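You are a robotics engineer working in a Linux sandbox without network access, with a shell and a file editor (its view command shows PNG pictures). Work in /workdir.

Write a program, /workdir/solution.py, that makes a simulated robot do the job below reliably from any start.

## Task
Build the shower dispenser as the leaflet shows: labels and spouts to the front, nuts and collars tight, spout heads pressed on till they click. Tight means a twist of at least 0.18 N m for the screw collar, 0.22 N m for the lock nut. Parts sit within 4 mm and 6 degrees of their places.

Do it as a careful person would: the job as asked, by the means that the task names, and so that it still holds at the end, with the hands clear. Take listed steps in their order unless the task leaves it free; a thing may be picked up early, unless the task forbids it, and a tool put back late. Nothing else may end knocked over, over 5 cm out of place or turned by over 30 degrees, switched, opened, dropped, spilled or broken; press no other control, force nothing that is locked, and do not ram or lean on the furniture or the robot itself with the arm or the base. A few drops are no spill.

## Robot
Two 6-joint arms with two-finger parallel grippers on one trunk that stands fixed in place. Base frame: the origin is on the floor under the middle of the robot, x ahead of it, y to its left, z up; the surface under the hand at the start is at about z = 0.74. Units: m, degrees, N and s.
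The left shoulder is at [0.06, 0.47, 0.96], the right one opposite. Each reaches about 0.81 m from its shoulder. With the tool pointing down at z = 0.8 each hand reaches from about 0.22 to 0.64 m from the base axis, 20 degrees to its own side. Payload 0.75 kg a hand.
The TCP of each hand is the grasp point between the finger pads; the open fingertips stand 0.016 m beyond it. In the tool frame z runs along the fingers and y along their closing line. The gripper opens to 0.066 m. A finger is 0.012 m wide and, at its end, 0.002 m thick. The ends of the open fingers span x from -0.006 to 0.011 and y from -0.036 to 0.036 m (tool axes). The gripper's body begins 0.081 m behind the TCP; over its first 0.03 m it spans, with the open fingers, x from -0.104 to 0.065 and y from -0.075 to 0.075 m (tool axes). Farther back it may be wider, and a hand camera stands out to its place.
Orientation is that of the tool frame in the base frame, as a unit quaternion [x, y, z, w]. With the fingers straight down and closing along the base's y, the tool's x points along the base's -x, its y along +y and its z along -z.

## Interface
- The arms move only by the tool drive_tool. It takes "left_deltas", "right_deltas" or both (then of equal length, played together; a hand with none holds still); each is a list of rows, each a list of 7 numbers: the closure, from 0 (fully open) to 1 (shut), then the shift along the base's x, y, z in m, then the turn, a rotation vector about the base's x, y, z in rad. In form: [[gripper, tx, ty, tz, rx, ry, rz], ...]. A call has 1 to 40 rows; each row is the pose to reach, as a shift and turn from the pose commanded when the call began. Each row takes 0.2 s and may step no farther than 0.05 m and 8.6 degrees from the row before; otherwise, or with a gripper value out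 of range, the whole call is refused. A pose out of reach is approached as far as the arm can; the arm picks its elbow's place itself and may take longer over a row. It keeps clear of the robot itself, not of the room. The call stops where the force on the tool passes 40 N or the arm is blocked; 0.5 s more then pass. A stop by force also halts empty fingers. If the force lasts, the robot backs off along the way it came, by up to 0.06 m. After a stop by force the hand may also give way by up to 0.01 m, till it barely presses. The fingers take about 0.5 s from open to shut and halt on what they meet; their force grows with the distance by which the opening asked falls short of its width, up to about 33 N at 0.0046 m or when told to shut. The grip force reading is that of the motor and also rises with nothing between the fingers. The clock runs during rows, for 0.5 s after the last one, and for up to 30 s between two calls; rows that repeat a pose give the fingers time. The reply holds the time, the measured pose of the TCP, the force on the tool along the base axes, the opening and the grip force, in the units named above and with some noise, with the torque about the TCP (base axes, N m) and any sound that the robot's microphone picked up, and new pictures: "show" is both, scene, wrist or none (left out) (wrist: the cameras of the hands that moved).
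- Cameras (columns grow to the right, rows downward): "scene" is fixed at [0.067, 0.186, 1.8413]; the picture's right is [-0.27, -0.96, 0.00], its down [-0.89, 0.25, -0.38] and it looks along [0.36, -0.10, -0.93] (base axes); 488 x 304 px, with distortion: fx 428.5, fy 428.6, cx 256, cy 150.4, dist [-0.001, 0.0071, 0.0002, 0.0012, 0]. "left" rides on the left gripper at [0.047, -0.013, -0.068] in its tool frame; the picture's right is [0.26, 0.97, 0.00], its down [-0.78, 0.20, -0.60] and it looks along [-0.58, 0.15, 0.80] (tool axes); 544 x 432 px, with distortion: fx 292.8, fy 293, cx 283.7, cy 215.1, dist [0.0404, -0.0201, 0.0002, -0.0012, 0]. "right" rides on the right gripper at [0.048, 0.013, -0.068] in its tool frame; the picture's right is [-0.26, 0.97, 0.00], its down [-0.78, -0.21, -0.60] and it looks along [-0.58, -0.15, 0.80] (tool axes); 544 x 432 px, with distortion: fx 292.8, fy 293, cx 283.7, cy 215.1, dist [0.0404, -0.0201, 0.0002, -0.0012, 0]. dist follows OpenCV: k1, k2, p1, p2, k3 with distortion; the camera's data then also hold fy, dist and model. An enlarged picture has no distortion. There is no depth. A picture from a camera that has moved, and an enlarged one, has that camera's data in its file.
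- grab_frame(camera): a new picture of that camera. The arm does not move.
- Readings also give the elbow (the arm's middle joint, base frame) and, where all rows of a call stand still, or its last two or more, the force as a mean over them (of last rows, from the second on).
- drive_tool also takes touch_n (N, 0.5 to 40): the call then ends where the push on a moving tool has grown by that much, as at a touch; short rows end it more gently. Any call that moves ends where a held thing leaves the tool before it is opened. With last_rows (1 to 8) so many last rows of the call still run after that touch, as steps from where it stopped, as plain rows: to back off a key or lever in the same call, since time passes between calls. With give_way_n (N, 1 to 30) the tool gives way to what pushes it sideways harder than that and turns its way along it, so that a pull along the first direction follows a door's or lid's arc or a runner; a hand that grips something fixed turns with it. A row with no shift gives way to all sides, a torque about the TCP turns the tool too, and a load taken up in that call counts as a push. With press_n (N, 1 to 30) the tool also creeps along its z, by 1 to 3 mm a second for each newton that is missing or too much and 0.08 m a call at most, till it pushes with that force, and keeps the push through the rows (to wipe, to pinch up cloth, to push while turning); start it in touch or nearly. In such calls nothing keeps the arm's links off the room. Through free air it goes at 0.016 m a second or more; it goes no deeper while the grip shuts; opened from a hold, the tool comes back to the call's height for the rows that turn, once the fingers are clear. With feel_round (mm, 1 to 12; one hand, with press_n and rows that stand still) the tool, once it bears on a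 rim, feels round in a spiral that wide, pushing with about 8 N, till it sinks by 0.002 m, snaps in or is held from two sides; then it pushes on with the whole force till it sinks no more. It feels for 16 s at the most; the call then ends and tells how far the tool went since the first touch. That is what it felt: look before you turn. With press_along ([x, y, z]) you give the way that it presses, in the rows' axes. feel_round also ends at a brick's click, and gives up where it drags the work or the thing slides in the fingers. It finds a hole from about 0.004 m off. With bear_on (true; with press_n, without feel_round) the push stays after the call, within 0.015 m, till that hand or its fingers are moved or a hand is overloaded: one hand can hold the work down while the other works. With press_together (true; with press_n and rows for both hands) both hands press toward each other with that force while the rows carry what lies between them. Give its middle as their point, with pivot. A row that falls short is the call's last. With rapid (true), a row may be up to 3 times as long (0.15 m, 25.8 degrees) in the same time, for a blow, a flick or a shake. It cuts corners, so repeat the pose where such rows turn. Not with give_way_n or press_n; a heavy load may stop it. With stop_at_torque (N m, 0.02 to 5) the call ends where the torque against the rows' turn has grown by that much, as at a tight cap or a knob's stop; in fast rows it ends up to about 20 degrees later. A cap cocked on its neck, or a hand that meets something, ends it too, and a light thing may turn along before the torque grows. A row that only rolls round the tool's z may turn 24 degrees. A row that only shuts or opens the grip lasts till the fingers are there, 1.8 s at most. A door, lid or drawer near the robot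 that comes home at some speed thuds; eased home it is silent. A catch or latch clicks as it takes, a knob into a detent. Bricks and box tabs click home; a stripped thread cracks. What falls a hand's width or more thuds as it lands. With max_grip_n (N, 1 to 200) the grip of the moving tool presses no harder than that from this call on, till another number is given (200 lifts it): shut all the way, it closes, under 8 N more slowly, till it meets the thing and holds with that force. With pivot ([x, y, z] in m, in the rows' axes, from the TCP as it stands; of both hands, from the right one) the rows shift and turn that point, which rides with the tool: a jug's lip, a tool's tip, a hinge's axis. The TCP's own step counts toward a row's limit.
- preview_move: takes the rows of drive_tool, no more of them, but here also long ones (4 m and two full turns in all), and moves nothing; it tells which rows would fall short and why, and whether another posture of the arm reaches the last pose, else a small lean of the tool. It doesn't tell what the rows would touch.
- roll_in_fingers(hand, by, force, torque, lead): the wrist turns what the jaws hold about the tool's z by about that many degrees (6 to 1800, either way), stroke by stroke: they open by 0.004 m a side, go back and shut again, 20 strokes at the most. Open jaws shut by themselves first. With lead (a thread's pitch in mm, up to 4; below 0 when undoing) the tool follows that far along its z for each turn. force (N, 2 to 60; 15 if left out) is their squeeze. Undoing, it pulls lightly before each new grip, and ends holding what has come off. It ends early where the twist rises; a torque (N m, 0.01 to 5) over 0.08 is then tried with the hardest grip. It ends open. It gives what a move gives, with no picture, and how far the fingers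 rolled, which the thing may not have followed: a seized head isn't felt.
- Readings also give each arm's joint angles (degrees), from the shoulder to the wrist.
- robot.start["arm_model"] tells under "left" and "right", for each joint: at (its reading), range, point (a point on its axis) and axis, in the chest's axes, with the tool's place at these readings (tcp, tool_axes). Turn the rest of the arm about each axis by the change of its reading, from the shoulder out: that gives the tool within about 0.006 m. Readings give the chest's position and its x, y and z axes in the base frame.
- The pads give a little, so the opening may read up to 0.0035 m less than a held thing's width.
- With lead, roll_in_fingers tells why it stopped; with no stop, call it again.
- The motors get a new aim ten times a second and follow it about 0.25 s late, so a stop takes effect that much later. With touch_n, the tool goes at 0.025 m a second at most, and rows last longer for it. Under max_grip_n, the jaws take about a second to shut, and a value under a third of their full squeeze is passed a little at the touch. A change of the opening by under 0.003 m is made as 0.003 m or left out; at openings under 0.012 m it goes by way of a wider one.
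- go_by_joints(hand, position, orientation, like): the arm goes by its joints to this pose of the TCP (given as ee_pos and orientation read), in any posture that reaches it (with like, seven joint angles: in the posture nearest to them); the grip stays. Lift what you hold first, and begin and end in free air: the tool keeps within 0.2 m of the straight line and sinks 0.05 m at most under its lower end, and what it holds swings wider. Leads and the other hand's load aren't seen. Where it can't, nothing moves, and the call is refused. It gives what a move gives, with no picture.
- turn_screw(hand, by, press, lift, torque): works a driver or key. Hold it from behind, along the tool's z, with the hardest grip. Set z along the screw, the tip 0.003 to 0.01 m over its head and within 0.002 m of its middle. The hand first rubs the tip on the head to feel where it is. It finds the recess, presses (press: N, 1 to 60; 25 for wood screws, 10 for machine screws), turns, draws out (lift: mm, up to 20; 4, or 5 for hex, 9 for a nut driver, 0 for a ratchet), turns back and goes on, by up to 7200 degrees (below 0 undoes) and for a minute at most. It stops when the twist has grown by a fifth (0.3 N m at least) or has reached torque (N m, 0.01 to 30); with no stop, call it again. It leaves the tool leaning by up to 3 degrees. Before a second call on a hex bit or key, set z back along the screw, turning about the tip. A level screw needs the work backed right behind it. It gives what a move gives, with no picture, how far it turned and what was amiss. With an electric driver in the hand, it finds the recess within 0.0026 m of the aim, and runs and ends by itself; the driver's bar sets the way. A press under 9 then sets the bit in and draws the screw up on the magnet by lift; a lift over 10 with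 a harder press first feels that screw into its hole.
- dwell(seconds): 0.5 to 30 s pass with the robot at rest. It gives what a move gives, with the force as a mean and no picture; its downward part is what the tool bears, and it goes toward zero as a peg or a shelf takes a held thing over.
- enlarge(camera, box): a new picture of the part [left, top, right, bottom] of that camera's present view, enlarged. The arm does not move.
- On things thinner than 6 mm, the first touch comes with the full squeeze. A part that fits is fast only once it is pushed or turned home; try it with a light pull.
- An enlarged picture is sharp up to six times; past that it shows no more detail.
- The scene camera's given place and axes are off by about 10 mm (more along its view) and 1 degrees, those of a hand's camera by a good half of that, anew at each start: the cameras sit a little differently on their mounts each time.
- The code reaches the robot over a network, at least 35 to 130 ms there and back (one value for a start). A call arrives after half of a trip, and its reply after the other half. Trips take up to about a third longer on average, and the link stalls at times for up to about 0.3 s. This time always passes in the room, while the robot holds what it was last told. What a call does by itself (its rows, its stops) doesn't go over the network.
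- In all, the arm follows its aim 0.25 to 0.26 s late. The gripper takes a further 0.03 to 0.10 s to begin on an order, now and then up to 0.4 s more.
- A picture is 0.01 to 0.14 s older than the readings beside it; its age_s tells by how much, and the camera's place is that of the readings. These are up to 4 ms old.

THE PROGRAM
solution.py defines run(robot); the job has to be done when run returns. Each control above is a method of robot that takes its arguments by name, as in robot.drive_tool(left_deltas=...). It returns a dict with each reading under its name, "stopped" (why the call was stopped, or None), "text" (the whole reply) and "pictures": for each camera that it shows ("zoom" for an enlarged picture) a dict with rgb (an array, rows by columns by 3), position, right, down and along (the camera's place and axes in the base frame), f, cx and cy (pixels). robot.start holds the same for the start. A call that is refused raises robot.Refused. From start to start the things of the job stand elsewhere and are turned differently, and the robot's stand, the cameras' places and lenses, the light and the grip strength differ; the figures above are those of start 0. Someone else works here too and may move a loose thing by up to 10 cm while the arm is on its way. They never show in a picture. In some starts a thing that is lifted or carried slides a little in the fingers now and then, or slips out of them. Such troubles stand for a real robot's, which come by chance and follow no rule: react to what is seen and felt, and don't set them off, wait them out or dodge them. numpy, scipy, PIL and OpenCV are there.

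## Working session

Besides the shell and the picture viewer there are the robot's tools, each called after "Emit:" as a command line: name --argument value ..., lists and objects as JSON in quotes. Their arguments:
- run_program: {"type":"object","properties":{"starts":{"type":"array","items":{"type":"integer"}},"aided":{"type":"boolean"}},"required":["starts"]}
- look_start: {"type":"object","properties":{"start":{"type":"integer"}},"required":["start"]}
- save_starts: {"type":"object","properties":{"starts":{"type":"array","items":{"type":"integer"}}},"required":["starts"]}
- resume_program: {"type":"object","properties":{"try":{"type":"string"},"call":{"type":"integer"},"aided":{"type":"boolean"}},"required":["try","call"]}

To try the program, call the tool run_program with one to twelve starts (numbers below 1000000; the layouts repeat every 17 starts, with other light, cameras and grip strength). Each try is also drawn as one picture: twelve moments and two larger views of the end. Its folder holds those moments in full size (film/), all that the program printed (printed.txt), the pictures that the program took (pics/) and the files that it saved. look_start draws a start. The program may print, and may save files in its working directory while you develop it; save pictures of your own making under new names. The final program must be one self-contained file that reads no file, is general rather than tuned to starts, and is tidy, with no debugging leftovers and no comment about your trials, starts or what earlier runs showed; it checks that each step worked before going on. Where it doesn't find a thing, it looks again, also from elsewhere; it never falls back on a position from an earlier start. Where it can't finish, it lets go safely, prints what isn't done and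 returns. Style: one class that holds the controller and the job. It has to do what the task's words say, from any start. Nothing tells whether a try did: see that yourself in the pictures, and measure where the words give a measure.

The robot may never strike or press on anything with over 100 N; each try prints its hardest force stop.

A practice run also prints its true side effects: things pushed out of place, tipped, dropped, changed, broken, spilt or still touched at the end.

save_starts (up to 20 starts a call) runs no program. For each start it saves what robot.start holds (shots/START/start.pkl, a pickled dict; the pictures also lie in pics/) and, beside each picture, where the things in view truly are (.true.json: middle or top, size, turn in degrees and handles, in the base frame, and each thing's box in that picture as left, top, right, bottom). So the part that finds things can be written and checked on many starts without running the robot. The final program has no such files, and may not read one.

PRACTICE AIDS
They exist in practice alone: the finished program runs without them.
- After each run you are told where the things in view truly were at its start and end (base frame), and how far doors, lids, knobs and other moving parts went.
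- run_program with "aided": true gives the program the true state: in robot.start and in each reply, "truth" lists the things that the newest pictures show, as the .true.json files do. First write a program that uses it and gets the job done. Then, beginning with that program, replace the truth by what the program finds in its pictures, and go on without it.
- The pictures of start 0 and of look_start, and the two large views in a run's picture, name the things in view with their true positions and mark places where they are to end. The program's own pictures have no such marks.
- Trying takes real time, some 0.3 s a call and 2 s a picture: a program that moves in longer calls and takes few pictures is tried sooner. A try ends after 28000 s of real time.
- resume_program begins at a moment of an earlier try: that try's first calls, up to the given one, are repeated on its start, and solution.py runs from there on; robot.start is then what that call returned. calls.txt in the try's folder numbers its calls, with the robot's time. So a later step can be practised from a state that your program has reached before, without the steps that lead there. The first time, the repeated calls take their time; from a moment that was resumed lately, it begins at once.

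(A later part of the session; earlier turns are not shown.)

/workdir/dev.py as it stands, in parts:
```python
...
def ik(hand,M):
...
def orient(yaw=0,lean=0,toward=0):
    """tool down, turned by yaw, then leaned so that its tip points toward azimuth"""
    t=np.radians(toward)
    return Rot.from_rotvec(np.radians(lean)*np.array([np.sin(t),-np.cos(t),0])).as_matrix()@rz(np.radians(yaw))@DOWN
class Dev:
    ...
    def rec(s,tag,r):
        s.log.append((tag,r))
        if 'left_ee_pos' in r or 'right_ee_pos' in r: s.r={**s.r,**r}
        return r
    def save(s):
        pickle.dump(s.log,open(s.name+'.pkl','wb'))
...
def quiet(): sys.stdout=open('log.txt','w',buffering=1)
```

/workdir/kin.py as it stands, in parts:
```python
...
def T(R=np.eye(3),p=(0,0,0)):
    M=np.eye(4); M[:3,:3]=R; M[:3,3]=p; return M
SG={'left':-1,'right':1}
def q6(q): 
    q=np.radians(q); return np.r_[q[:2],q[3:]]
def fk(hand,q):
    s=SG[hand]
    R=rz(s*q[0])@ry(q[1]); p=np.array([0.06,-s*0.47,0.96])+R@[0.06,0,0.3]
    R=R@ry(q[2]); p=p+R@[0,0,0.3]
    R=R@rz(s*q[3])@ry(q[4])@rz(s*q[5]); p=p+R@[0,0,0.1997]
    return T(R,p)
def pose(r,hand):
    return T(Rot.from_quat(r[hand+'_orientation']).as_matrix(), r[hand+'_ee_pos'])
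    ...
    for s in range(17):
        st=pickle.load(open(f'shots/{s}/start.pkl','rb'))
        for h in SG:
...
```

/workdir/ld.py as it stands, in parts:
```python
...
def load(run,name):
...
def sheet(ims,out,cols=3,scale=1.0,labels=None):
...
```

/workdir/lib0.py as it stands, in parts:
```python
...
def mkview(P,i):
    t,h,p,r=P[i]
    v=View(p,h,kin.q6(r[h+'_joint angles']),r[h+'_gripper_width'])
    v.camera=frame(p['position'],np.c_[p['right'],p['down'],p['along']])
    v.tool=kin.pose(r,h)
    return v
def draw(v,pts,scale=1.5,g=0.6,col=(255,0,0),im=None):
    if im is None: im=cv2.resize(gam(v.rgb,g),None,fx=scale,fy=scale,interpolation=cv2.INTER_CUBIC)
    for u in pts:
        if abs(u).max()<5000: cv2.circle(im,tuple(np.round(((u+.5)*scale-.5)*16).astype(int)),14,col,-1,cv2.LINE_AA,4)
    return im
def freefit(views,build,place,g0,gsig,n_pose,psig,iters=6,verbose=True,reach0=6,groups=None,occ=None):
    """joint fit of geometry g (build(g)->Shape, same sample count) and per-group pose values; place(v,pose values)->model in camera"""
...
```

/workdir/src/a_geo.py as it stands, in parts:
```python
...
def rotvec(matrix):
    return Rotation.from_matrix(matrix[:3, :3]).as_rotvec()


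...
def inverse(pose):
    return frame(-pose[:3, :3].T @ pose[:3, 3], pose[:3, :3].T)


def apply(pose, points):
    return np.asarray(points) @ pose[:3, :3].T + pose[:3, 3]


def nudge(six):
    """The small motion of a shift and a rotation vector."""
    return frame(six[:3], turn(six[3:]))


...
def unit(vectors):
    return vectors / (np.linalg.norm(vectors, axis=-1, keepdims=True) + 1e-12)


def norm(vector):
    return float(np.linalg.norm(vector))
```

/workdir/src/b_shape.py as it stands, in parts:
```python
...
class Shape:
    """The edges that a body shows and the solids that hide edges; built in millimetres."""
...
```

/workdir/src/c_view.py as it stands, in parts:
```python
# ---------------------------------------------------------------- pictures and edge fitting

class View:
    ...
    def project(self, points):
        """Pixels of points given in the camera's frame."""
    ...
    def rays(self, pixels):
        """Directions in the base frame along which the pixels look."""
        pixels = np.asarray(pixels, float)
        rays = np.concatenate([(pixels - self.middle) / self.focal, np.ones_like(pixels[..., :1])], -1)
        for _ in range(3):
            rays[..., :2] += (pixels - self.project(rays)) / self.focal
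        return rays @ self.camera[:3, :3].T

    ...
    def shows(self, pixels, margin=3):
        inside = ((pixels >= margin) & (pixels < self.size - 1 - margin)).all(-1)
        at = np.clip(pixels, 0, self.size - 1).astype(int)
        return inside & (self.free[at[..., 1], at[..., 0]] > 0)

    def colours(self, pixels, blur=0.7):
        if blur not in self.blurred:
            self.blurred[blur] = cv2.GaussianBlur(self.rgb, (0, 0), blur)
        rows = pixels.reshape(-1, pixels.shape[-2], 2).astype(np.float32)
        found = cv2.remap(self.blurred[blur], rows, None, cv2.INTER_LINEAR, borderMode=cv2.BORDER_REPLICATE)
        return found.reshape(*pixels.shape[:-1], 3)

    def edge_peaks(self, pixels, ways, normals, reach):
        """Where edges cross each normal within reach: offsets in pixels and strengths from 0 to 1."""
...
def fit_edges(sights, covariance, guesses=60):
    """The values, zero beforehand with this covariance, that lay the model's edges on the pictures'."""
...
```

View /workdir/v/a.png

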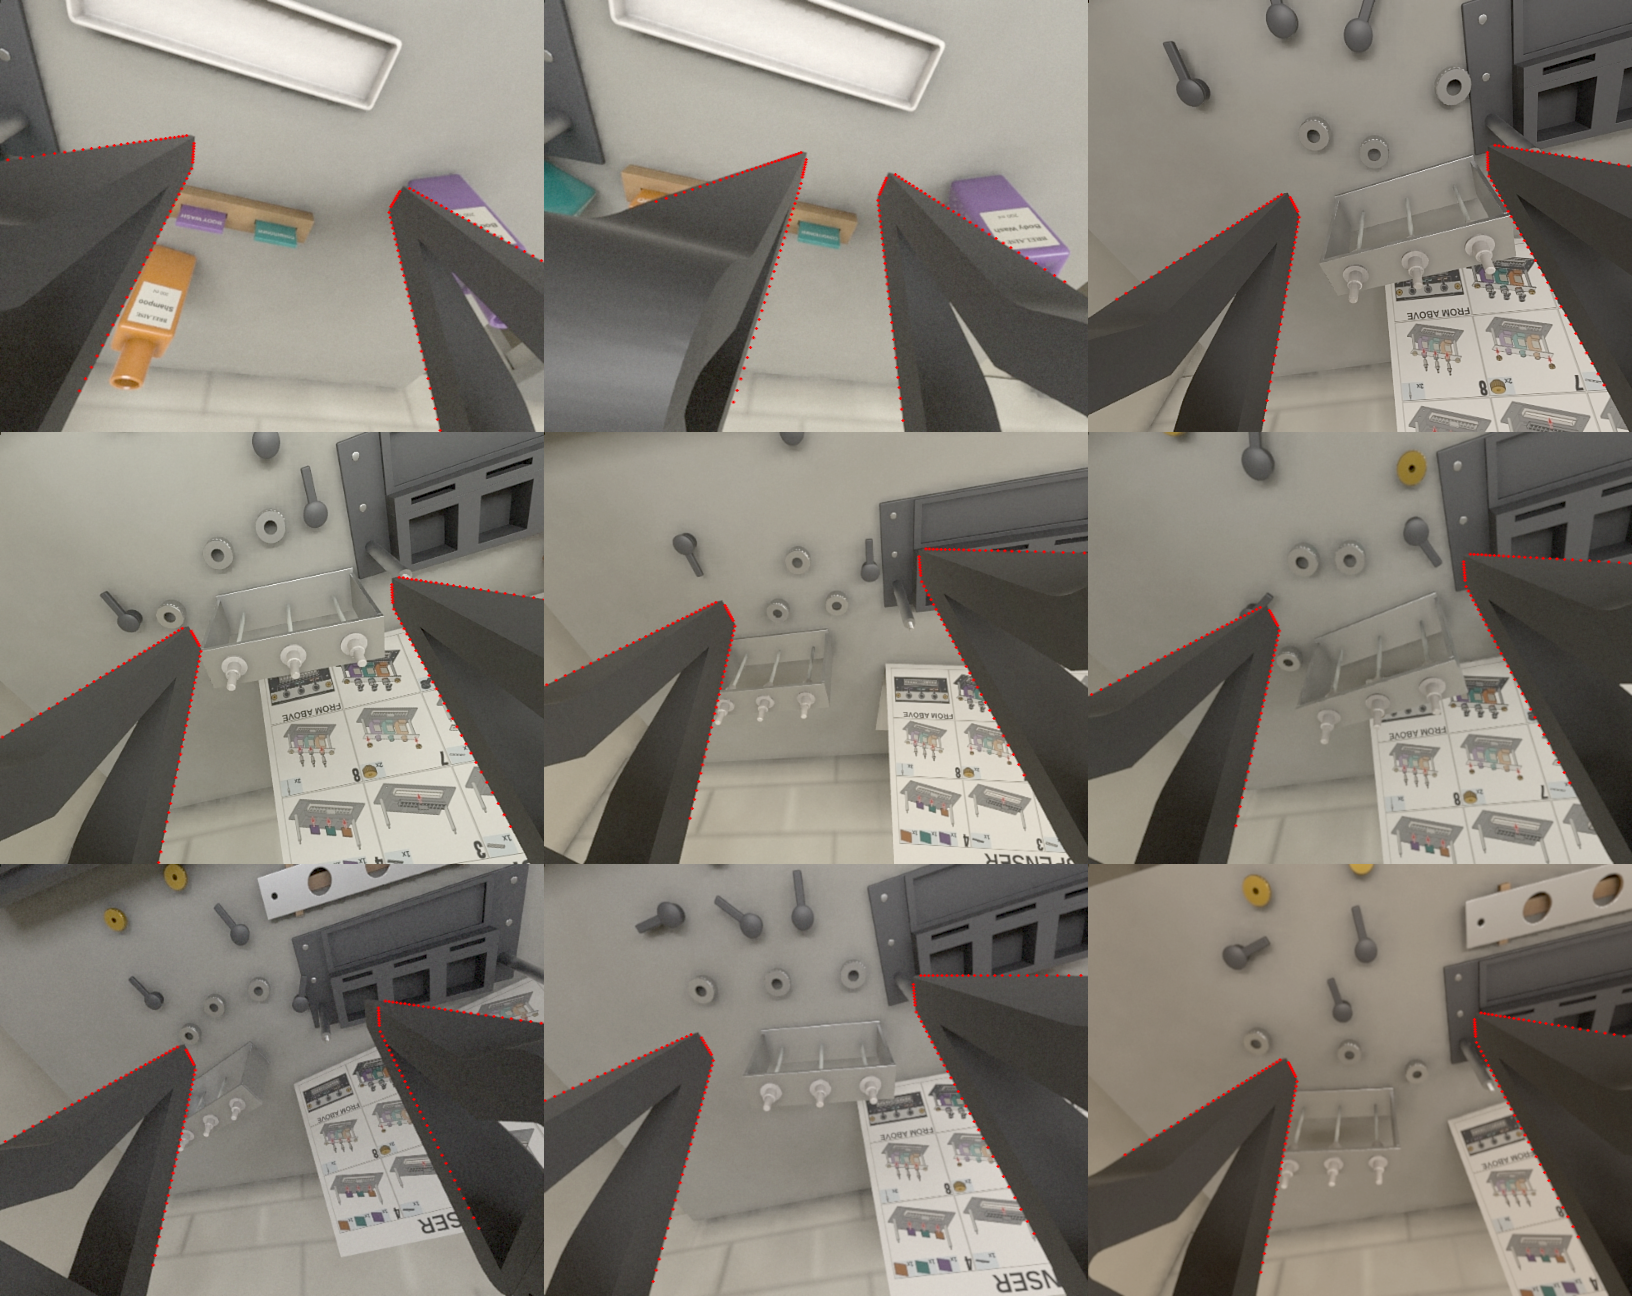

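```bash
cd /workdir; cat > m3.py <<'EOF'
exec(open('/workdir/lib0.py').read())
import time
L,P=load(4,'e2')
views=[mkview(P,i) for i in (31,32,33,34,35,36,37)]
for v in views: v.mount=inverse(v.tool)@v.camera
def fingers(g,w):
    S=Shape(1.2)
    def ln(a,b,n):
        a,b=np.array(a,float),np.array(b,float); t=(np.arange(n)[:,None]+.5)/n; S.add(a+t*(b-a),np.ones_like(t)*(b-a))
    for s in (-1,1):
        f=lambda x,y,z:(x,s*(y+w/2),z)
        ln(f(g[0]-1,g[1],g[2]),f(g[3]+1,g[1],g[2]),8)
        ln(f(g[3],g[4],g[2]),f(g[5],g[6],-40),30)
        ln(f(g[7],g[8],g[2]),f(g[9],g[10],-30),30)
    return S
g0=np.array([9,.3,14.2,-.9,.2,-21.4,5.6,9,1.3,18.5,18.5])
def place(v,p): return inverse(v.mount@nudge(p))
class Multi:
    def __init__(s,g): s.g=g
    def edges(s,eye): return fingers(s.g,cur[0]).edges(None)
    def hides(s,p,e): return np.zeros(len(p),bool)
cur=[0]
def pl(v,p): cur[0]=v.opening*1e3; return place(v,p)
ps=np.array([[-.00352,-.00075,-.00055,0,0,0]])
g0,ps,sd=freefit(views,Multi,pl,g0,np.ones(len(g0))*3,6,(np.array([.005]*3+[.5*DEG]*3),ps),groups=[0]*7,iters=12,reach0=10)
print(np.round(g0,2),np.round(sd,2),np.round(ps[0,:3]*1e3,1),ps[0,3:]/DEG)
ims=[draw(v,v.project(apply(place(v,ps[0]),fingers(g0,v.opening*1e3).edges(None)[0])),1.0) for v in views[::2]]
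V=[]
for s in range(17):
    st=pickle.load(open(f'shots/{s}/start.pkl','rb'))
    for h in HANDS:
        v=mkview([('s',h,st['pictures'][h],st)],0); v.mount=inverse(v.tool)@v.camera; V.append(v)
R=[]
for v in V:
    f=fit_edges([(v,lambda p,v=v:fingers(g0,v.opening*1e3).edges(None),lambda p,v=v:place(v,p))],[.005]*3+[.5*DEG]*3,200)
    M=v.mount@nudge(f.values); R.append(np.r_[(M[:3,3]-v.mount[:3,3])*1e3,rotvec(M@inverse(v.mount))/DEG,f.share]); v.p=f.values
R=np.array(R); print(np.round(R[:,6],2)); ok=R[:,6]>0.6
print('L',np.round(R[::2][ok[::2]].mean(0),2),'R',np.round(R[1::2][ok[1::2]].mean(0),2),'sd',np.round(R[ok].std(0),2))
ims+=[draw(v,v.project(apply(place(v,v.p),fingers(g0,v.opening*1e3).edges(None)[0])),1.0) for v in [V[i] for i in np.argsort(R[:,6])[:2]]]
sheet(ims,'v/a.png',3)
EOF
python3 m3.py
```

```text
share [0.72 0.85 0.85 0.64 0.41 0.41 0.43]
[  9.    -0.12  14.5   -0.56  -0.2  -20.16   4.89   9.46   0.95  17.79
  19.87] [3.   0.07 2.29 1.48 0.09 1.64 0.23 1.47 0.23 1.53 0.99] [-2.2 -1.   0.4] [ 0.06331039 -0.62205332  0.2535135 ]
[0.9  0.92 0.74 0.92 0.83 0.92 0.66 0.79 0.86 0.83 0.39 0.76 0.9  0.8
 0.8  0.46 0.75 0.65 0.82 0.78 0.87 0.84 0.86 0.89 0.76 0.69 0.84 0.82
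 0.81 0.89 0.78 0.8  0.78 0.85]
L [-1.98  0.26 -0.96  0.01  0.49 -0.09  0.81] R [ 0.32  0.46 -4.11  0.03  0.62  0.08  0.82] sd [4.05 2.42 5.04 0.27 0.28 0.34 0.07]
```

View /workdir/v/a.png

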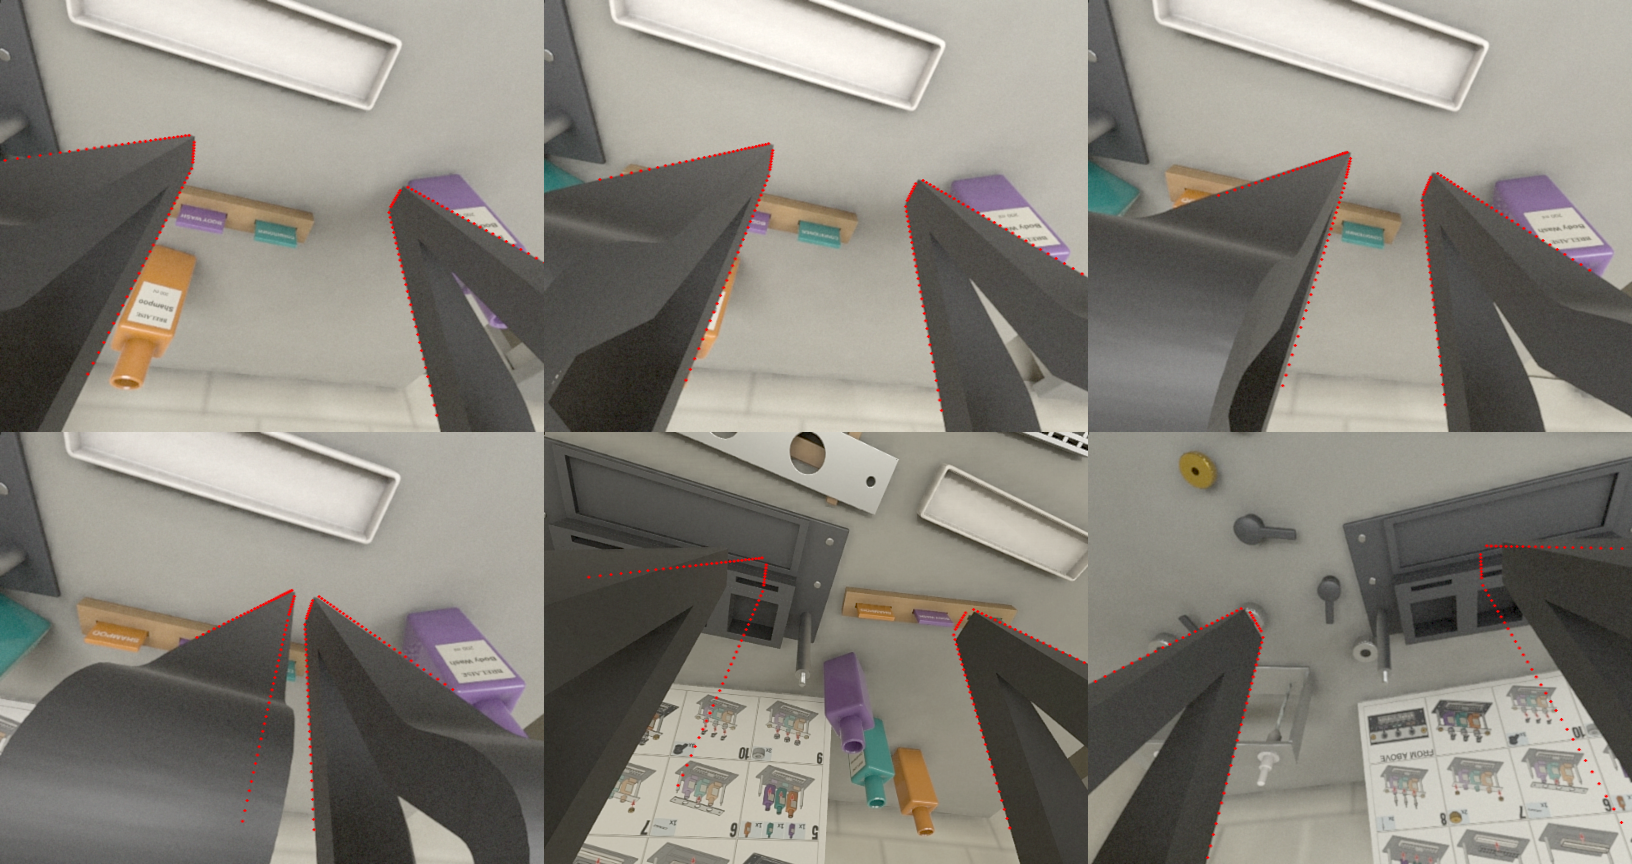

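```bash
cd /workdir; cat > m4.py <<'EOF'
exec(open('/workdir/lib0.py').read())
L,P=load(4,'e2')
views=[mkview(P,i) for i in (31,32,33,34,35)]
for v in views: v.mount=inverse(v.tool)@v.camera
# extract far-edge and outer-edge lines per picture, then intersect their planes
for name,seg in dict(far_m=[((290,262),(100,640)),None,None,((358,275),(230,640)),((381,290),(270,640))],far_p=[((586,325),(657,640)),None,None,((523,310),(570,640)),((502,305),(538,640))]).items():
    for v,s in zip(views,seg):
        if s is None: continue
        a,b=(np.array(s)+.5)/1.5-.5
        t=np.linspace(0,1,16)[:,None]; px=a+t*(b-a); d=unit(b-a); n=np.tile(d[::-1]*(1,-1),(16,1))
        off,st=v.edge_peaks(px,np.tile(d*8,(16,1)),n,8)
        e=px+off[:,:1]*n
        v.camera=v.mount; r=unit(v.rays(e)); u,sv,vt=np.linalg.svd(r[st[:,0]>.5]); nn=vt[2]*np.sign(vt[2][1])
        print(name,v.opening,np.round(nn,4),np.round(r@nn*293,1))
EOF
python3 m4.py
```

```text
far_m 0.0661 [-0.2954  0.9552  0.0196] [ 0.1 -0.  -0.  -0.   0.1 -0.   0.1 -0.1 -0.1  0.   0.   0.1 -0.1  0.
 -0.   0.1]
far_m 0.036 [-0.1212  0.9912 -0.0531] [-0.  -0.  -0.  -0.   0.   0.   0.1 -0.  -0.  -0.  -0.   0.  -0.   0.
 -0.   0. ]
far_m 0.0261 [-0.0684  0.9939 -0.0859] [-0.3 -0.2 -0.2  0.1  0.2  0.4  0.7  0.9  1.1  1.2 -2.1 -2.  -1.8 -1.6
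  1.9  1.9]
far_p 0.0661 [ 0.5891  0.7956 -0.1412] [-0.   0.1 -0.  -0.   0.  -0.   0.1 -0.   0.1 -0.   0.  -0.1  0.1 -0.
  0.  -0. ]
far_p 0.036 [ 0.4776  0.8739 -0.0904] [-0.1  0.  -0.  -0.   0.1  0.   0.   0.  -0.1  0.1  0.  -0.   0.  -0.
 -0.1  0. ]
far_p 0.0261 [ 0.4336  0.8983 -0.0715] [ 0.  -0.1  0.1 -0.  -0.   0.1 -0.  -0.   0.1  0.1 -0.  -0.   0.   0.
 -0.1 -0. ]
```

```bash
cd /workdir; cat > solution.py <<'EOF'
import sys, os
sys.path.insert(0,'/workdir')
from dev import *
def run(robot):
    quiet()
    d=Dev(robot,'e3')
    cmd={h:pose(robot.start,h) for h in SG}
    def go(h,Ms,hold=1,g=0,**kw):
        rows=[[g,*(M[:3,3]-cmd[h][:3,3]),*Rot.from_matrix(M[:3,:3]@cmd[h][:3,:3].T).as_rotvec()] for M in Ms]
        rows+=[rows[-1]]*hold
        r=robot.drive_tool(**{h+'_deltas':[[float(x) for x in q] for q in rows]},**kw)
        cmd[h]=Ms[-1]; r['cmd']=Ms[-1]; r['hand']=h
        return d.rec('go',r)
    def line(h,M,**kw):
        A=cmd[h]; dp=M[:3,3]-A[:3,3]; dr=Rot.from_matrix(M[:3,:3]@A[:3,:3].T).as_rotvec()
        n=int(max(1,np.ceil(np.linalg.norm(dp)/.04),np.ceil(np.linalg.norm(dr)/0.13)))
        return go(h,[T(Rot.from_rotvec(dr*k/n).as_matrix()@A[:3,:3],A[:3,3]+dp*k/n) for k in range(1,n+1)],**kw)
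    for h in SG:
        s=-SG[h]
        M=T(orient(s*70,-20,s*70),[0.40,s*0.58,0.98])
        line(h,M,show='wrist')
        for g in (0.25,0.45,0.6,0): go(h,[M],hold=2,g=g,show='wrist')
    rng=np.random.default_rng(1)
    for h in SG:
        s=-SG[h]
        M=T(orient(-s*40,25,-s*45),[0.42,s*0.1,0.97])
        line(h,M)
        q=ik(h,M)
        for k in list(range(1,9))+list(range(7,-9,-1))+list(range(-7,1)):
            go(h,[fk(h,q+np.radians(0.25)*k*np.array([1,-1,1,1,-1,1]))],hold=0)
        d.rec('dwell',robot.dwell(seconds=2))
        for k in range(4):
            q2=q+rng.normal(0,0.03,6)
            line(h,fk(h,q2))
            go(h,[fk(h,q2+np.radians(a)*np.array([1,-1,1,1,-1,1])) for a in (1.5,-1.3,1.1,-.9,.7,-.5,.3,0)],hold=0)
        line(h,T(orient(0),[0.3,s*0.4,1.0]))
    d.save()
EOF
```

```text
(no output)
```

Emit:
run_program --starts '[0,1,2,3,5,6]'

```text
start 0: the program ran to its end; ended at 110 s after 96 calls; force stops 0; side effects: none; picture: runs/005_start0/film.png
truly, at the start (base frame, m): shampoo flask middle [0.588, 0.272, 0.805], turned -104.0 degrees; shampoo sign middle [0.489, 0.234, 0.761], turned -92.0 degrees; pump insert middle [0.506, -0.152, 0.824], turned -86.0 degrees; conditioner flask middle [0.513, 0.137, 0.805], turned -35.0 degrees; conditioner sign middle [0.495, 0.374, 0.761], turned -92.0 degrees; pump insert middle [0.51, -0.212, 0.824], turned -86.0 degrees; body wash flask middle [0.433, 0.513, 0.805], turned -67.0 degrees; body wash sign middle [0.492, 0.304, 0.761], turned -92.0 degrees; pump insert middle [0.514, -0.271, 0.824], turned -86.0 degrees; locking yoke middle [0.251, 0.011, 0.754], turned -93.0 degrees; drip pan middle [0.34, 0.317, 0.749], turned -92.0 degrees; drip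 grid middle [0.226, 0.327, 0.754], turned -77.0 degrees; screw collar middle [0.391, -0.139, 0.749], turned -87.0 degrees; spout head middle [0.311, -0.209, 0.751], turned -127.0 degrees; screw collar middle [0.4, -0.295, 0.749], turned -59.0 degrees; spout head middle [0.278, -0.281, 0.751], turned -98.0 degrees
truly, at the end (base frame, m): shampoo flask middle [0.588, 0.272, 0.805], turned -104.0 degrees; shampoo sign middle [0.489, 0.234, 0.761], turned -92.0 degrees; pump insert middle [0.506, -0.152, 0.824], turned -86.0 degrees; conditioner flask middle [0.513, 0.137, 0.805], turned -35.0 degrees; conditioner sign middle [0.495, 0.374, 0.761], turned -92.0 degrees; pump insert middle [0.51, -0.212, 0.824], turned -86.0 degrees; body wash flask middle [0.433, 0.513, 0.805], turned -67.0 degrees; body wash sign middle [0.492, 0.304, 0.761], turned -92.0 degrees; pump insert middle [0.514, -0.271, 0.824], turned -86.0 degrees; locking yoke middle [0.251, 0.011, 0.754], turned -93.0 degrees; drip pan middle [0.34, 0.317, 0.749], turned -92.0 degrees; drip grid middle [0.226, 0.327, 0.754], turned -77.0 degrees; screw collar middle [0.391, -0.139, 0.749], turned -87.0 degrees; spout head middle [0.311, -0.209, 0.751], turned -127.0 degrees; screw collar middle [0.4, -0.295, 0.749], turned -59.0 degrees; spout head middle [0.278, -0.281, 0.751], turned -98.0 degrees

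start 1: the program ran to its end; ended at 115 s after 96 calls; force stops 0; side effects: none; picture: runs/005_start1/film.png
truly, at the start (base frame, m): shampoo flask middle [0.362, 0.068, 0.805], turned 87.0 degrees; shampoo sign middle [0.443, 0.12, 0.761], turned -90.0 degrees; pump insert middle [0.562, -0.366, 0.824], turned -85.0 degrees; conditioner flask middle [0.548, 0.096, 0.805], turned -109.0 degrees; conditioner sign middle [0.443, 0.26, 0.761], turned -90.0 degrees; pump insert middle [0.567, -0.426, 0.824], turned -85.0 degrees; body wash flask middle [0.564, -0.112, 0.805], turned 71.0 degrees; body wash sign middle [0.443, 0.19, 0.761], turned -90.0 degrees; pump insert middle [0.572, -0.486, 0.824], turned -85.0 degrees; locking yoke middle [0.292, -0.118, 0.754], turned -88.0 degrees; drip pan middle [0.353, 0.324, 0.749], turned -99.0 degrees; drip grid middle [0.269, 0.229, 0.754], turned -98.0 degrees; screw collar middle [0.581, -0.264, 0.749], turned -66.0 degrees; spout head middle [0.333, -0.342, 0.751], turned -108.0 degrees; screw collar middle [0.437, -0.363, 0.749], turned 94.0 degrees; spout head middle [0.327, -0.427, 0.751], turned 61.0 degrees
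truly, at the end (base frame, m): shampoo flask middle [0.362, 0.068, 0.805], turned 87.0 degrees; shampoo sign middle [0.443, 0.12, 0.761], turned -90.0 degrees; pump insert middle [0.562, -0.366, 0.824], turned -85.0 degrees; conditioner flask middle [0.548, 0.096, 0.805], turned -109.0 degrees; conditioner sign middle [0.443, 0.26, 0.761], turned -90.0 degrees; pump insert middle [0.567, -0.426, 0.824], turned -85.0 degrees; body wash flask middle [0.564, -0.112, 0.805], turned 71.0 degrees; body wash sign middle [0.443, 0.19, 0.761], turned -90.0 degrees; pump insert middle [0.572, -0.486, 0.824], turned -85.0 degrees; locking yoke middle [0.292, -0.118, 0.754], turned -88.0 degrees; drip pan middle [0.353, 0.324, 0.749], turned -99.0 degrees; drip grid middle [0.269, 0.229, 0.754], turned -98.0 degrees; screw collar middle [0.581, -0.264, 0.749], turned -66.0 degrees; spout head middle [0.333, -0.342, 0.751], turned -108.0 degrees; screw collar middle [0.437, -0.363, 0.749], turned 94.0 degrees; spout head middle [0.327, -0.427, 0.751], turned 61.0 degrees

start 2: the program ran to its end; ended at 114 s after 96 calls; force stops 0; side effects: none; picture: runs/005_start2/film.png
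truly, at the start (base frame, m): shampoo flask middle [0.511, 0.132, 0.805], turned 69.0 degrees; shampoo sign middle [0.368, 0.259, 0.761], turned -86.0 degrees; pump insert middle [0.484, -0.16, 0.824], turned -96.0 degrees; conditioner flask middle [0.49, 0.211, 0.805], turned 0.0 degrees; conditioner sign middle [0.359, 0.399, 0.761], turned -86.0 degrees; pump insert middle [0.478, -0.219, 0.824], turned -96.0 degrees; body wash flask middle [0.509, 0.508, 0.805], turned 140.0 degrees; body wash sign middle [0.363, 0.329, 0.761], turned -86.0 degrees; pump insert middle [0.472, -0.279, 0.824], turned -96.0 degrees; locking yoke middle [0.261, 0.012, 0.754], turned -85.0 degrees; drip pan middle [0.271, 0.281, 0.749], turned -93.0 degrees; drip grid middle [0.207, 0.352, 0.754], turned -91.0 degrees; screw collar middle [0.379, -0.209, 0.749], turned -97.0 degrees; spout head middle [0.365, -0.158, 0.751], turned -90.0 degrees; screw collar middle [0.389, -0.278, 0.749], turned -6.0 degrees; spout head middle [0.289, -0.188, 0.751], turned -92.0 degrees
truly, at the end (base frame, m): shampoo flask middle [0.511, 0.132, 0.805], turned 69.0 degrees; shampoo sign middle [0.368, 0.259, 0.761], turned -86.0 degrees; pump insert middle [0.484, -0.16, 0.824], turned -96.0 degrees; conditioner flask middle [0.49, 0.211, 0.805], turned 0.0 degrees; conditioner sign middle [0.359, 0.399, 0.761], turned -86.0 degrees; pump insert middle [0.478, -0.219, 0.824], turned -96.0 degrees; body wash flask middle [0.509, 0.508, 0.805], turned 140.0 degrees; body wash sign middle [0.363, 0.329, 0.761], turned -86.0 degrees; pump insert middle [0.472, -0.279, 0.824], turned -96.0 degrees; locking yoke middle [0.261, 0.012, 0.754], turned -85.0 degrees; drip pan middle [0.271, 0.281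, 0.749], turned -93.0 degrees; drip grid middle [0.207, 0.352, 0.754], turned -91.0 degrees; screw collar middle [0.379, -0.209, 0.749], turned -97.0 degrees; spout head middle [0.365, -0.158, 0.751], turned -90.0 degrees; screw collar middle [0.389, -0.278, 0.749], turned -6.0 degrees; spout head middle [0.289, -0.188, 0.751], turned -92.0 degrees

start 3: the program ran to its end; ended at 109 s after 96 calls; force stops 0; side effects: none; picture: runs/005_start3/film.png
truly, at the start (base frame, m): shampoo flask middle [0.548, 0.217, 0.805], turned -81.0 degrees; shampoo sign middle [0.483, 0.18, 0.761], turned -86.0 degrees; pump insert middle [0.606, -0.324, 0.824], turned -86.0 degrees; conditioner flask middle [0.661, -0.129, 0.805], turned -84.0 degrees; conditioner sign middle [0.473, 0.319, 0.761], turned -86.0 degrees; pump insert middle [0.61, -0.384, 0.824], turned -86.0 degrees; body wash flask middle [0.637, 0.058, 0.805], turned 18.0 degrees; body wash sign middle [0.478, 0.249, 0.761], turned -86.0 degrees; pump insert middle [0.615, -0.444, 0.824], turned -86.0 degrees; locking yoke middle [0.331, -0.107, 0.754], turned -93.0 degrees; drip pan middle [0.407, 0.247, 0.749], turned -90.0 degrees; drip grid middle [0.334, 0.237, 0.754], turned -86.0 degrees; screw collar middle [0.597, -0.19, 0.749], turned -100.0 degrees; spout head middle [0.423, -0.308, 0.751], turned -94.0 degrees; screw collar middle [0.528, -0.319, 0.749], turned 123.0 degrees; spout head middle [0.473, -0.388, 0.751], turned -175.0 degrees
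truly, at the end (base frame, m): shampoo flask middle [0.548, 0.217, 0.805], turned -81.0 degrees; shampoo sign middle [0.483, 0.18, 0.761], turned -86.0 degrees; pump insert middle [0.606, -0.324, 0.824], turned -86.0 degrees; conditioner flask middle [0.661, -0.129, 0.805], turned -84.0 degrees; conditioner sign middle [0.473, 0.319, 0.761], turned -86.0 degrees; pump insert middle [0.61, -0.384, 0.824], turned -86.0 degrees; body wash flask middle [0.637, 0.058, 0.805], turned 18.0 degrees; body wash sign middle [0.478, 0.249, 0.761], turned -86.0 degrees; pump insert middle [0.615, -0.444, 0.824], turned -86.0 degrees; locking yoke middle [0.331, -0.107, 0.754], turned -93.0 degrees; drip pan middle [0.407, 0.247, 0.749], turned -90.0 degrees; drip grid middle [0.334, 0.237, 0.754], turned -86.0 degrees; spout head middle [0.423, -0.308, 0.751], turned -94.0 degrees; screw collar middle [0.528, -0.319, 0.749], turned 123.0 degrees; spout head middle [0.473, -0.388, 0.751], turned -175.0 degrees; screw collar middle [0.525, -0.402, 0.749], turned -85.0 degrees

start 5: the program ran to its end; ended at 112 s after 96 calls; force stops 0; side effects: none; picture: runs/005_start5/film.png
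truly, at the start (base frame, m): shampoo flask middle [0.735, 0.363, 0.805], turned -177.0 degrees; shampoo sign middle [0.45, 0.185, 0.761], turned -82.0 degrees; pump insert middle [0.642, -0.287, 0.824], turned -109.0 degrees; conditioner flask middle [0.668, 0.256, 0.805], turned -14.0 degrees; conditioner sign middle [0.43, 0.324, 0.761], turned -82.0 degrees; pump insert middle [0.623, -0.343, 0.824], turned -109.0 degrees; body wash flask middle [0.558, 0.185, 0.805], turned 39.0 degrees; body wash sign middle [0.44, 0.254, 0.761], turned -82.0 degrees; pump insert middle [0.603, -0.4, 0.824], turned -109.0 degrees; locking yoke middle [0.32, 0.003, 0.754], turned -94.0 degrees; drip pan middle [0.329, 0.292, 0.749], turned -95.0 degrees; drip grid middle [0.244, 0.226, 0.754], turned -89.0 degrees; screw collar middle [0.483, -0.215, 0.749], turned -91.0 degrees; spout head middle [0.41, -0.196, 0.751], turned 110.0 degrees; screw collar middle [0.502, -0.278, 0.749], turned -101.0 degrees; spout head middle [0.396, -0.266, 0.751], turned 134.0 degrees
truly, at the end (base frame, m): shampoo sign middle [0.45, 0.185, 0.761], turned -82.0 degrees; pump insert middle [0.642, -0.287, 0.824], turned -109.0 degrees; pump insert middle [0.623, -0.343, 0.824], turned -109.0 degrees; body wash flask middle [0.558, 0.185, 0.805], turned 39.0 degrees; pump insert middle [0.603, -0.4, 0.824], turned -109.0 degrees; locking yoke middle [0.32, 0.003, 0.754], turned -94.0 degrees; drip pan middle [0.329, 0.292, 0.749], turned -95.0 degrees; drip grid middle [0.244, 0.226, 0.754], turned -89.0 degrees; screw collar middle [0.483, -0.215, 0.749], turned -91.0 degrees; spout head middle [0.41, -0.196, 0.751], turned 110.0 degrees; screw collar middle [0.502, -0.278, 0.749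], turned -101.0 degrees; spout head middle [0.396, -0.266, 0.751], turned 134.0 degrees; screw collar middle [0.486, -0.348, 0.749], turned -55.0 degrees; spout head middle [0.336, -0.362, 0.751], turned -34.0 degrees; lock nut middle [0.3, -0.293, 0.749], turned -62.0 degrees; lock nut middle [0.264, -0.346, 0.749], turned -63.0 degrees

start 6: the program ran to its end; ended at 117 s after 96 calls; force stops 0; side effects: none; picture: runs/005_start6/film.png
truly, at the start (base frame, m): shampoo flask middle [0.586, 0.438, 0.805], turned 22.0 degrees; shampoo sign middle [0.399, 0.289, 0.761], turned -83.0 degrees; pump insert middle [0.503, -0.121, 0.824], turned -81.0 degrees; conditioner flask middle [0.53, 0.0, 0.805], turned 144.0 degrees; conditioner sign middle [0.382, 0.428, 0.761], turned -83.0 degrees; pump insert middle [0.512, -0.18, 0.824], turned -81.0 degrees; body wash flask middle [0.58, 0.577, 0.805], turned 94.0 degrees; body wash sign middle [0.391, 0.359, 0.761], turned -83.0 degrees; pump insert middle [0.521, -0.239, 0.824], turned -81.0 degrees; locking yoke middle [0.242, 0.02, 0.754], turned -96.0 degrees; drip pan middle [0.289, 0.332, 0.749], turned -93.0 degrees; drip grid middle [0.219, 0.314, 0.754], turned -85.0 degrees; screw collar middle [0.397, -0.181, 0.749], turned -91.0 degrees; spout head middle [0.403, -0.098, 0.751], turned 113.0 degrees; screw collar middle [0.384, -0.234, 0.749], turned -5.0 degrees; spout head middle [0.272, -0.226, 0.751], turned -116.0 degrees
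truly, at the end (base frame, m): shampoo flask middle [0.586, 0.438, 0.805], turned 22.0 degrees; shampoo sign middle [0.399, 0.289, 0.761], turned -83.0 degrees; pump insert middle [0.503, -0.121, 0.824], turned -81.0 degrees; conditioner flask middle [0.53, 0.0, 0.805], turned 144.0 degrees; conditioner sign middle [0.382, 0.428, 0.761], turned -83.0 degrees; pump insert middle [0.512, -0.18, 0.824], turned -81.0 degrees; body wash flask middle [0.58, 0.577, 0.805], turned 94.0 degrees; body wash sign middle [0.391, 0.359, 0.761], turned -83.0 degrees; locking yoke middle [0.242, 0.02, 0.754], turned -96.0 degrees; drip pan middle [0.289, 0.332, 0.749], turned -93.0 degrees; drip grid middle [0.219, 0.314, 0.754], turned -85.0 degrees; screw collar middle [0.397, -0.181, 0.749], turned -91.0 degrees; spout head middle [0.403, -0.098, 0.751], turned 113.0 degrees; screw collar middle [0.384, -0.234, 0.749], turned -5.0 degrees; spout head middle [0.272, -0.226, 0.751], turned -116.0 degrees; screw collar middle [0.516, -0.32, 0.749], turned -74.0 degrees
```

```bash
cd /workdir; ls runs; python3 - <<'EOF'
from ld import *
from dev import *
np.set_printoptions(linewidth=200,suppress=True)
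L,P=load(5,'e3')
n=0
for t,r in L:
    if t=='go' and r['hand']=='left':
        h=r['hand']; qc=np.degrees(ik(h,r['cmd'])); qm=np.degrees(ik(h,pose(r,h)))
        print(np.round(qc,2),np.round(np.degrees(q6(r[h+'_joint angles']))-qc,2),np.round((pose(r,h)-r['cmd'])[:3,3]*1e3,1),r[h+'_ft_force'],r['t'])
    if t=='dwell': print(r['left_joint angles'],r['left_ft_force'])
EOF
```

```text
002_start0
003_start0
004_start0
005_start0
005_start1
005_start2
005_start3
005_start5
005_start6
[-25.61  10.35  94.46  13.84  89.78  42.55] [-0.69 -1.15  0.44  0.16  0.52  0.05] [-5.   1.4  6.2] [-7.2, -4.4, -1.7] 3.8
[-25.61  10.35  94.46  13.84  89.78  42.55] [-0.69 -1.15  0.34  0.26  0.42  0.05] [-4.4  1.6  6.4] [-1.8, -1.8, 1.2] 5.2
[-25.61  10.35  94.46  13.84  89.78  42.55] [-0.69 -1.15  0.34  0.36  0.62  0.05] [-4.6  1.2  6.5] [-2.8, -0.5, 0.4] 6.6
[-25.61  10.35  94.46  13.84  89.78  42.55] [-0.69 -1.15  0.24  0.26  0.62  0.05] [-4.7  1.6  6.5] [-4.5, -2.5, -1.1] 8.0
[-25.61  10.35  94.46  13.84  89.78  42.55] [-0.69 -1.15  0.24  0.36  0.52  0.05] [-4.   1.6  6.5] [-2.3, -1.8, -0.3] 9.4
[45.94 16.48 88.93 -0.52 49.6   6.19] [-0.64 -0.68  0.37  1.92  1.5  -1.09] [-3.9  5.3  2.3] [-5.9, 6.0, -0.7] 21.9
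[46.19 16.23 89.18 -0.27 49.35  6.44] [-0.89 -0.43  0.12  1.87  1.45 -1.44] [-1.4  6.2  1.6] [-4.6, 4.7, -2.0] 22.7
[46.44 15.98 89.43 -0.02 49.1   6.69] [-0.84 -0.18 -0.13  1.72  1.   -1.69] [0.3 4.  1.4] [2.7, -1.7, 1.8] 23.5
[46.69 15.73 89.68  0.23 48.85  6.94] [-0.99  0.07 -0.38  1.97  1.05 -1.94] [1.4 4.2 0.4] [5.3, -4.6, 1.4] 24.3
[46.94 15.48 89.93  0.48 48.6   7.19] [-0.74  0.32 -0.43  1.62  1.3  -1.79] [ 0.2  3.4 -1.2] [5.7, -4.0, -0.2] 25.1
[47.19 15.23 90.18  0.73 48.35  7.44] [-0.89  0.57 -0.08  1.77  0.95 -2.04] [ 0.9  4.1 -5. ] [7.9, -6.9, 0.7] 25.9
[47.44 14.98 90.43  0.98 48.1   7.69] [-0.94  0.72 -0.33  1.82  1.2  -2.19] [ 0.9  4.1 -6. ] [8.2, -7.5, 0.3] 26.7
[47.69 14.73 90.68  1.23 47.85  7.94] [-0.89  0.67 -0.18  1.67  0.95 -2.24] [ 0.8  3.9 -5.6] [7.0, -8.8, -0.1] 27.5
[47.94 14.48 90.93  1.48 47.6   8.19] [-0.94  0.82 -0.33  1.82  1.2  -2.29] [ 1.1  3.7 -6.3] [9.3, -8.1, 0.1] 28.3
[47.69 14.73 90.68  1.23 47.85  7.94] [-0.59  0.47  0.12  2.27  0.85 -2.04] [-2.1  1.9 -5.9] [7.3, -9.2, 0.5] 29.1
[47.44 14.98 90.43  0.98 48.1   7.69] [-0.44  0.22  0.37  2.22  0.7  -1.79] [-4.4  1.2 -5. ] [2.4, -2.9, -1.7] 29.9
[47.19 15.23 90.18  0.73 48.35  7.44] [-0.39 -0.03  0.62  2.27  0.45 -1.74] [-4.6  1.8 -4. ] [1.5, -2.3, -1.8] 30.7
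[46.94 15.48 89.93  0.48 48.6   7.19] [-0.44 -0.28  0.57  2.42  0.9  -1.69] [-5.7  2.9 -2. ] [-4.3, 4.3, -3.0] 31.5
[46.69 15.73 89.68  0.23 48.85  6.94] [-0.49 -0.53  0.72  2.37  0.75 -1.64] [-5.6  3.2 -0.6] [-5.9, 4.1, -2.8] 32.4
[46.44 15.98 89.43 -0.02 49.1   6.69] [-0.54 -0.78  0.57  2.42  0.8  -1.69] [-5.4  3.   1.8] [-6.7, 6.7, -1.5] 33.2
[46.19 16.23 89.18 -0.27 49.35  6.44] [-0.39 -0.83  0.72  1.97  0.65 -1.64] [-5.6  2.6  1.9] [-6.3, 7.1, -1.7] 34.0
[45.94 16.48 88.93 -0.52 49.6   6.19] [-0.44 -0.68  0.47  2.12  0.9  -1.69] [-5.2  2.8  1.5] [-6.8, 6.7, -1.7] 34.8
[45.69 16.73 88.68 -0.77 49.85  5.94] [-0.59 -0.83  0.72  2.47  0.65 -1.84] [-5.   3.3  1.9] [-6.1, 5.5, -0.5] 35.6
[45.44 16.98 88.43 -1.02 50.1   5.69] [-0.34 -0.58  0.47  2.02  1.   -1.59] [-5.9  2.4  1.4] [-7.4, 6.3, -2.6] 36.4
[45.19 17.23 88.18 -1.27 50.35  5.44] [-0.49 -0.83  0.62  2.27  0.75 -1.74] [-5.5  3.3  1.9] [-5.4, 5.0, -1.2] 37.2
[44.94 17.48 87.93 -1.52 50.6   5.19] [-0.34 -0.58  0.57  2.02  1.   -1.69] [-5.7  2.9  0.7] [-7.2, 7.1, -1.1] 38.0
[44.69 17.73 87.68 -1.77 50.85  4.94] [-0.39 -0.83  0.72  2.27  0.75 -1.64] [-6.1  2.7  1.3] [-7.1, 5.3, -1.0] 38.8
[44.44 17.98 87.43 -2.02 51.1   4.69] [-0.34 -0.68  0.47  2.02  1.1  -1.69] [-6.1  3.   1.1] [-7.6, 6.9, -1.8] 39.7
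[44.19 18.23 87.18 -2.27 51.35  4.44] [-0.59 -0.83  0.72  2.27  0.65 -1.84] [-5.2  3.   1.6] [-5.0, 4.6, -0.3] 40.5
[43.94 18.48 86.93 -2.52 51.6   4.19] [-0.44 -0.58  0.57  2.02  0.9  -1.79] [-5.3  3.   0.8] [-7.5, 6.6, -0.8] 41.3
[44.19 18.23 87.18 -2.27 51.35  4.44] [-0.69 -0.33  0.22  1.87  1.25 -2.04] [-3.1  4.6 -0. ] [-5.0, 4.3, -1.6] 42.1
[44.44 17.98 87.43 -2.02 51.1   4.69] [-0.94 -0.08 -0.03  2.22  0.9  -2.29] [-0.4  4.1 -0.3] [3.1, -2.4, 0.1] 42.9
[44.69 17.73 87.68 -1.77 50.85  4.94] [-0.99  0.17 -0.28  1.97  1.15 -2.34] [ 0.4  4.4 -1.2] [-0.2, 1.2, -0.6] 43.7
[44.94 17.48 87.93 -1.52 50.6   5.19] [-1.14  0.42 -0.23  2.12  0.8  -2.49] [ 1.5  4.5 -3.5] [7.7, -6.6, 1.1] 44.5
[45.19 17.23 88.18 -1.27 50.35  5.44] [-1.09  0.67 -0.18  2.27  0.85 -2.64] [ 0.9  4.6 -6. ] [9.7, -8.0, -0.5] 45.3
[45.44 16.98 88.43 -1.02 50.1   5.69] [-0.94  0.82 -0.33  1.92  1.1  -2.49] [ 0.7  3.6 -6.8] [6.3, -4.1, -2.2] 46.1
[45.69 16.73 88.68 -0.77 49.85  5.94] [-0.89  0.87 -0.28  1.67  0.85 -1.94] [ 1.6  3.7 -7.1] [8.9, -7.9, 0.5] 46.9
[45.94 16.48 88.93 -0.52 49.6   6.19] [-0.94  1.02 -0.53  1.72  1.2  -1.99] [ 1.6  3.5 -7.1] [9.0, -6.6, -0.8] 47.7
[45.0, 17.4, 0.0, 88.4, 1.2, 50.8, 4.2] [7.4, -6.1, -1.1]
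[46.53 17.89 89.49 -2.76 51.16  6.95] [-1.03 -0.49 -0.09  2.26  0.64 -2.35] [0.9 3.6 3.7] [2.6, -1.1, 1.8] 51.3
[46.53 17.89 89.49 -2.76 51.16  6.95] [-0.93 -0.19  0.11  2.36  0.94 -2.35] [-1.4  4.3  0. ] [1.9, 0.1, -0.4] 53.5
[45.02 17.48 89.55 -0.02 49.65  7.13] [-0.62  0.22  0.05  2.02  1.05 -2.23] [-2.6  3.  -3.4] [1.4, -1.0, -0.1] 54.5
[45.02 17.48 89.55 -0.02 49.65  7.13] [-0.52  0.02  0.05  2.22  0.85 -1.83] [-3.5  1.2 -1.3] [0.4, -1.9, -0.4] 56.9
[44.67 16.2  88.1   0.51 49.67  5.69] [-0.17  0.9   0.2   1.69  1.03 -0.89] [ -5.4   0.8 -10.7] [-0.3, -1.4, -4.3] 57.9
[44.67 16.2  88.1   0.51 49.67  5.69] [-0.47  0.    0.1   2.09  1.13 -1.59] [-4.2  2.2 -2.2] [-5.1, 4.1, -2.5] 60.0
[44.59 16.03 88.94 -0.99 51.83  7.92] [-0.39  0.17 -0.34  1.89  0.57 -2.12] [-1.5 -0.5  0.1] [5.1, -4.9, 0.6] 61.0
[44.59 16.03 88.94 -0.99 51.83  7.92] [-0.69 -0.03  0.26  2.09  0.57 -1.82] [-2.3  2.5 -1.3] [1.3, -2.9, -0.5] 63.2
[ 16.26 -19.44 121.6   -0.    77.85  16.26] [-1.36 -0.56 -1.    1.2   1.45 -1.46] [-0.9  2.3  7.6] [5.5, -4.0, 1.5] 65.7
[14.7, -20.3, 0.0, 120.9, 1.2, 79.4, 14.7] [2.4, -0.6, -0.3]
```

```bash
cd /workdir; cat > m5.py <<'EOF'
exec(open('/workdir/lib0.py').read())
np.set_printoptions(linewidth=200,suppress=True)
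views=[];groups=[]
for s in (0,1,2,3,5,6):
    L=pickle.load(open(f'runs/005_start{s}/e3.pkl','rb'))
    for h in HANDS:
        g=groups[-1]+1 if groups else 0
        for t,r in L[1:]:
            if h in (r.get('pictures') or {}):
                v=mkview([(t,h,r['pictures'][h],r)],0); v.mount=inverse(v.tool)@v.camera
                if v.opening>0.03: views.append(v); groups.append(g)
def fingers(g,w):
    S=Shape(1.2)
    def ln(a,b,n):
        a,b=np.array(a,float),np.array(b,float); t=(np.arange(n)[:,None]+.5)/n; S.add(a+t*(b-a),np.ones_like(t)*(b-a))
    for s,g in ((-1,g[:10]),(1,g[10:])):
        f=lambda x,y,z:(x,s*(y+w/2),z)
        ln(f(8,g[0],g[1]),f(0.5,g[0],g[1]),8)
        ln(f(g[2],g[3],14),f(g[4],g[5],-35),25)
        ln(f(g[6],g[7],14),f(g[8],g[9],-25),25)
    return S
g0=np.array([.3,15,-.9,.2,-19.5,5.1,9.2,1.3,17.5,17.5]*2)
def place(v,p): return inverse(v.mount@nudge(p))
def coarse(vs):
    G=np.array(list(itertools.product(np.arange(-12,12.1,1.5),repeat=3)))*MM
    sc=np.zeros(len(G))
    for v in vs:
        pts,ways=fingers(g0,v.opening*1e3).edges(None); pts,ways=pts[::3],ways[::3]
        c=apply(inverse(v.mount),pts)[None]-G[:,None]; w=ways@v.mount[:3,:3]
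        px=v.project(c); n=unit((v.project(c+w)-px)[...,::-1]*(1,-1))
        a,b=v.colours(px+5*n,2.).mean(-1),v.colours(px-5*n,2.).mean(-1)
        sc+=(np.minimum(np.abs(a-b)/(a+b+10),.4)*v.shows(px)).mean(1)
    return np.r_[G[sc.argmax()],0,0,0]
ng=max(groups)+1
ps=np.array([coarse([v for v,k in zip(views,groups) if k==gi]) for gi in range(ng)])
class Multi:
    def __init__(s,g): s.g=g
    def edges(s,eye): return fingers(s.g,cur[0]).edges(None)
    def hides(s,p,e): return np.zeros(len(p),bool)
cur=[0]
def pl(v,p): cur[0]=v.opening*1e3; return place(v,p)
for rnd in range(3):
    g0,ps,sd=freefit(views,Multi,pl,g0,np.ones(len(g0))*5,6,(np.array([.004]*3+[.4*DEG]*3),ps),groups=groups,iters=8,reach0=10,verbose=rnd==2)
    print(np.round(g0.reshape(2,-1),2))
for k in range(ng):
    v=views[groups.index(k)]; M=v.mount@nudge(ps[k]); print(k,np.round((M[:3,3]-v.mount[:3,3])*1e3,1),np.round(rotvec(M@inverse(v.mount))/DEG,2))
print([v.opening for v in views[:8]])
sheet([draw(v,v.project(apply(place(v,ps[k]),fingers(g0,v.opening*1e3).edges(None)[0])),1.0) for v,k in list(zip(views,groups))[2::8]],'v/a.png',3)
EOF
python3 m5.py
```

```text
[[ -0.61  15.54  -0.92  -0.47 -18.42   4.4    9.8    2.08  17.64  18.76]
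 [  0.48  14.5   -0.17   0.55 -18.2    5.38   9.67   3.6   17.34  20.51]]
[[ -0.85  15.73  -0.84  -0.7  -18.39   4.21  10.     1.84  17.81  18.62]
 [  0.73  14.63  -0.05   0.82 -18.03   5.62   9.86   3.92  17.53  20.79]]
share [0.52 0.87 0.54 0.87 0.72 0.84 0.62 0.35 0.27 0.65 0.62 0.74 0.14 0.67 0.7  0.83 0.57 0.68 0.76 0.78 0.68 0.32 0.58 0.71 0.81 0.8  0.78 0.3  0.34 0.81 0.93 0.73 0.53 0.45 0.77 0.39 0.36 0.64 0.86
 0.56 0.69 0.92 0.91 0.25 0.73 0.74 0.64 0.7 ]
[[ -0.94  15.74  -0.8   -0.79 -18.34   4.12  10.04   1.77  17.86  18.53]
 [  0.82  14.66  -0.01   0.91 -17.99   5.7    9.91   4.    17.58  20.87]]
0 [ 0.9 -1.7  1.6] [-0.03 -0.67  0.41]
1 [ 6.5 -2.8 -1.5] [ 0.14  0.01 -0.16]
2 [-1.5  1.9 -7.2] [ 0.26  0.47 -0.36]
3 [ 1.5  2.4 -7.8] [0.19 0.1  0.19]
4 [ 2.4 -2.4 -8.6] [-0.06 -0.04 -0.34]
5 [ 5.  -0.7  0.3] [ 0.1   0.23 -0.03]
6 [-5.5  0.3  8. ] [-0.34  0.13  0.12]
7 [ 4.4 -1.2 -2.5] [-0.89 -0.3  -0.23]
8 [-9.7 -1.2 11.6] [0.24 0.01 0.17]
9 [1.5 3.9 7. ] [0.37 0.23 0.01]
10 [-0.2 -2.3  2.8] [ 0.38 -0.04 -0.08]
11 [-0.2  2.7 -6. ] [ 0.   -0.08  0.04]
[0.0661, 0.0499, 0.036, 0.0661, 0.0661, 0.0499, 0.036, 0.0661]
```

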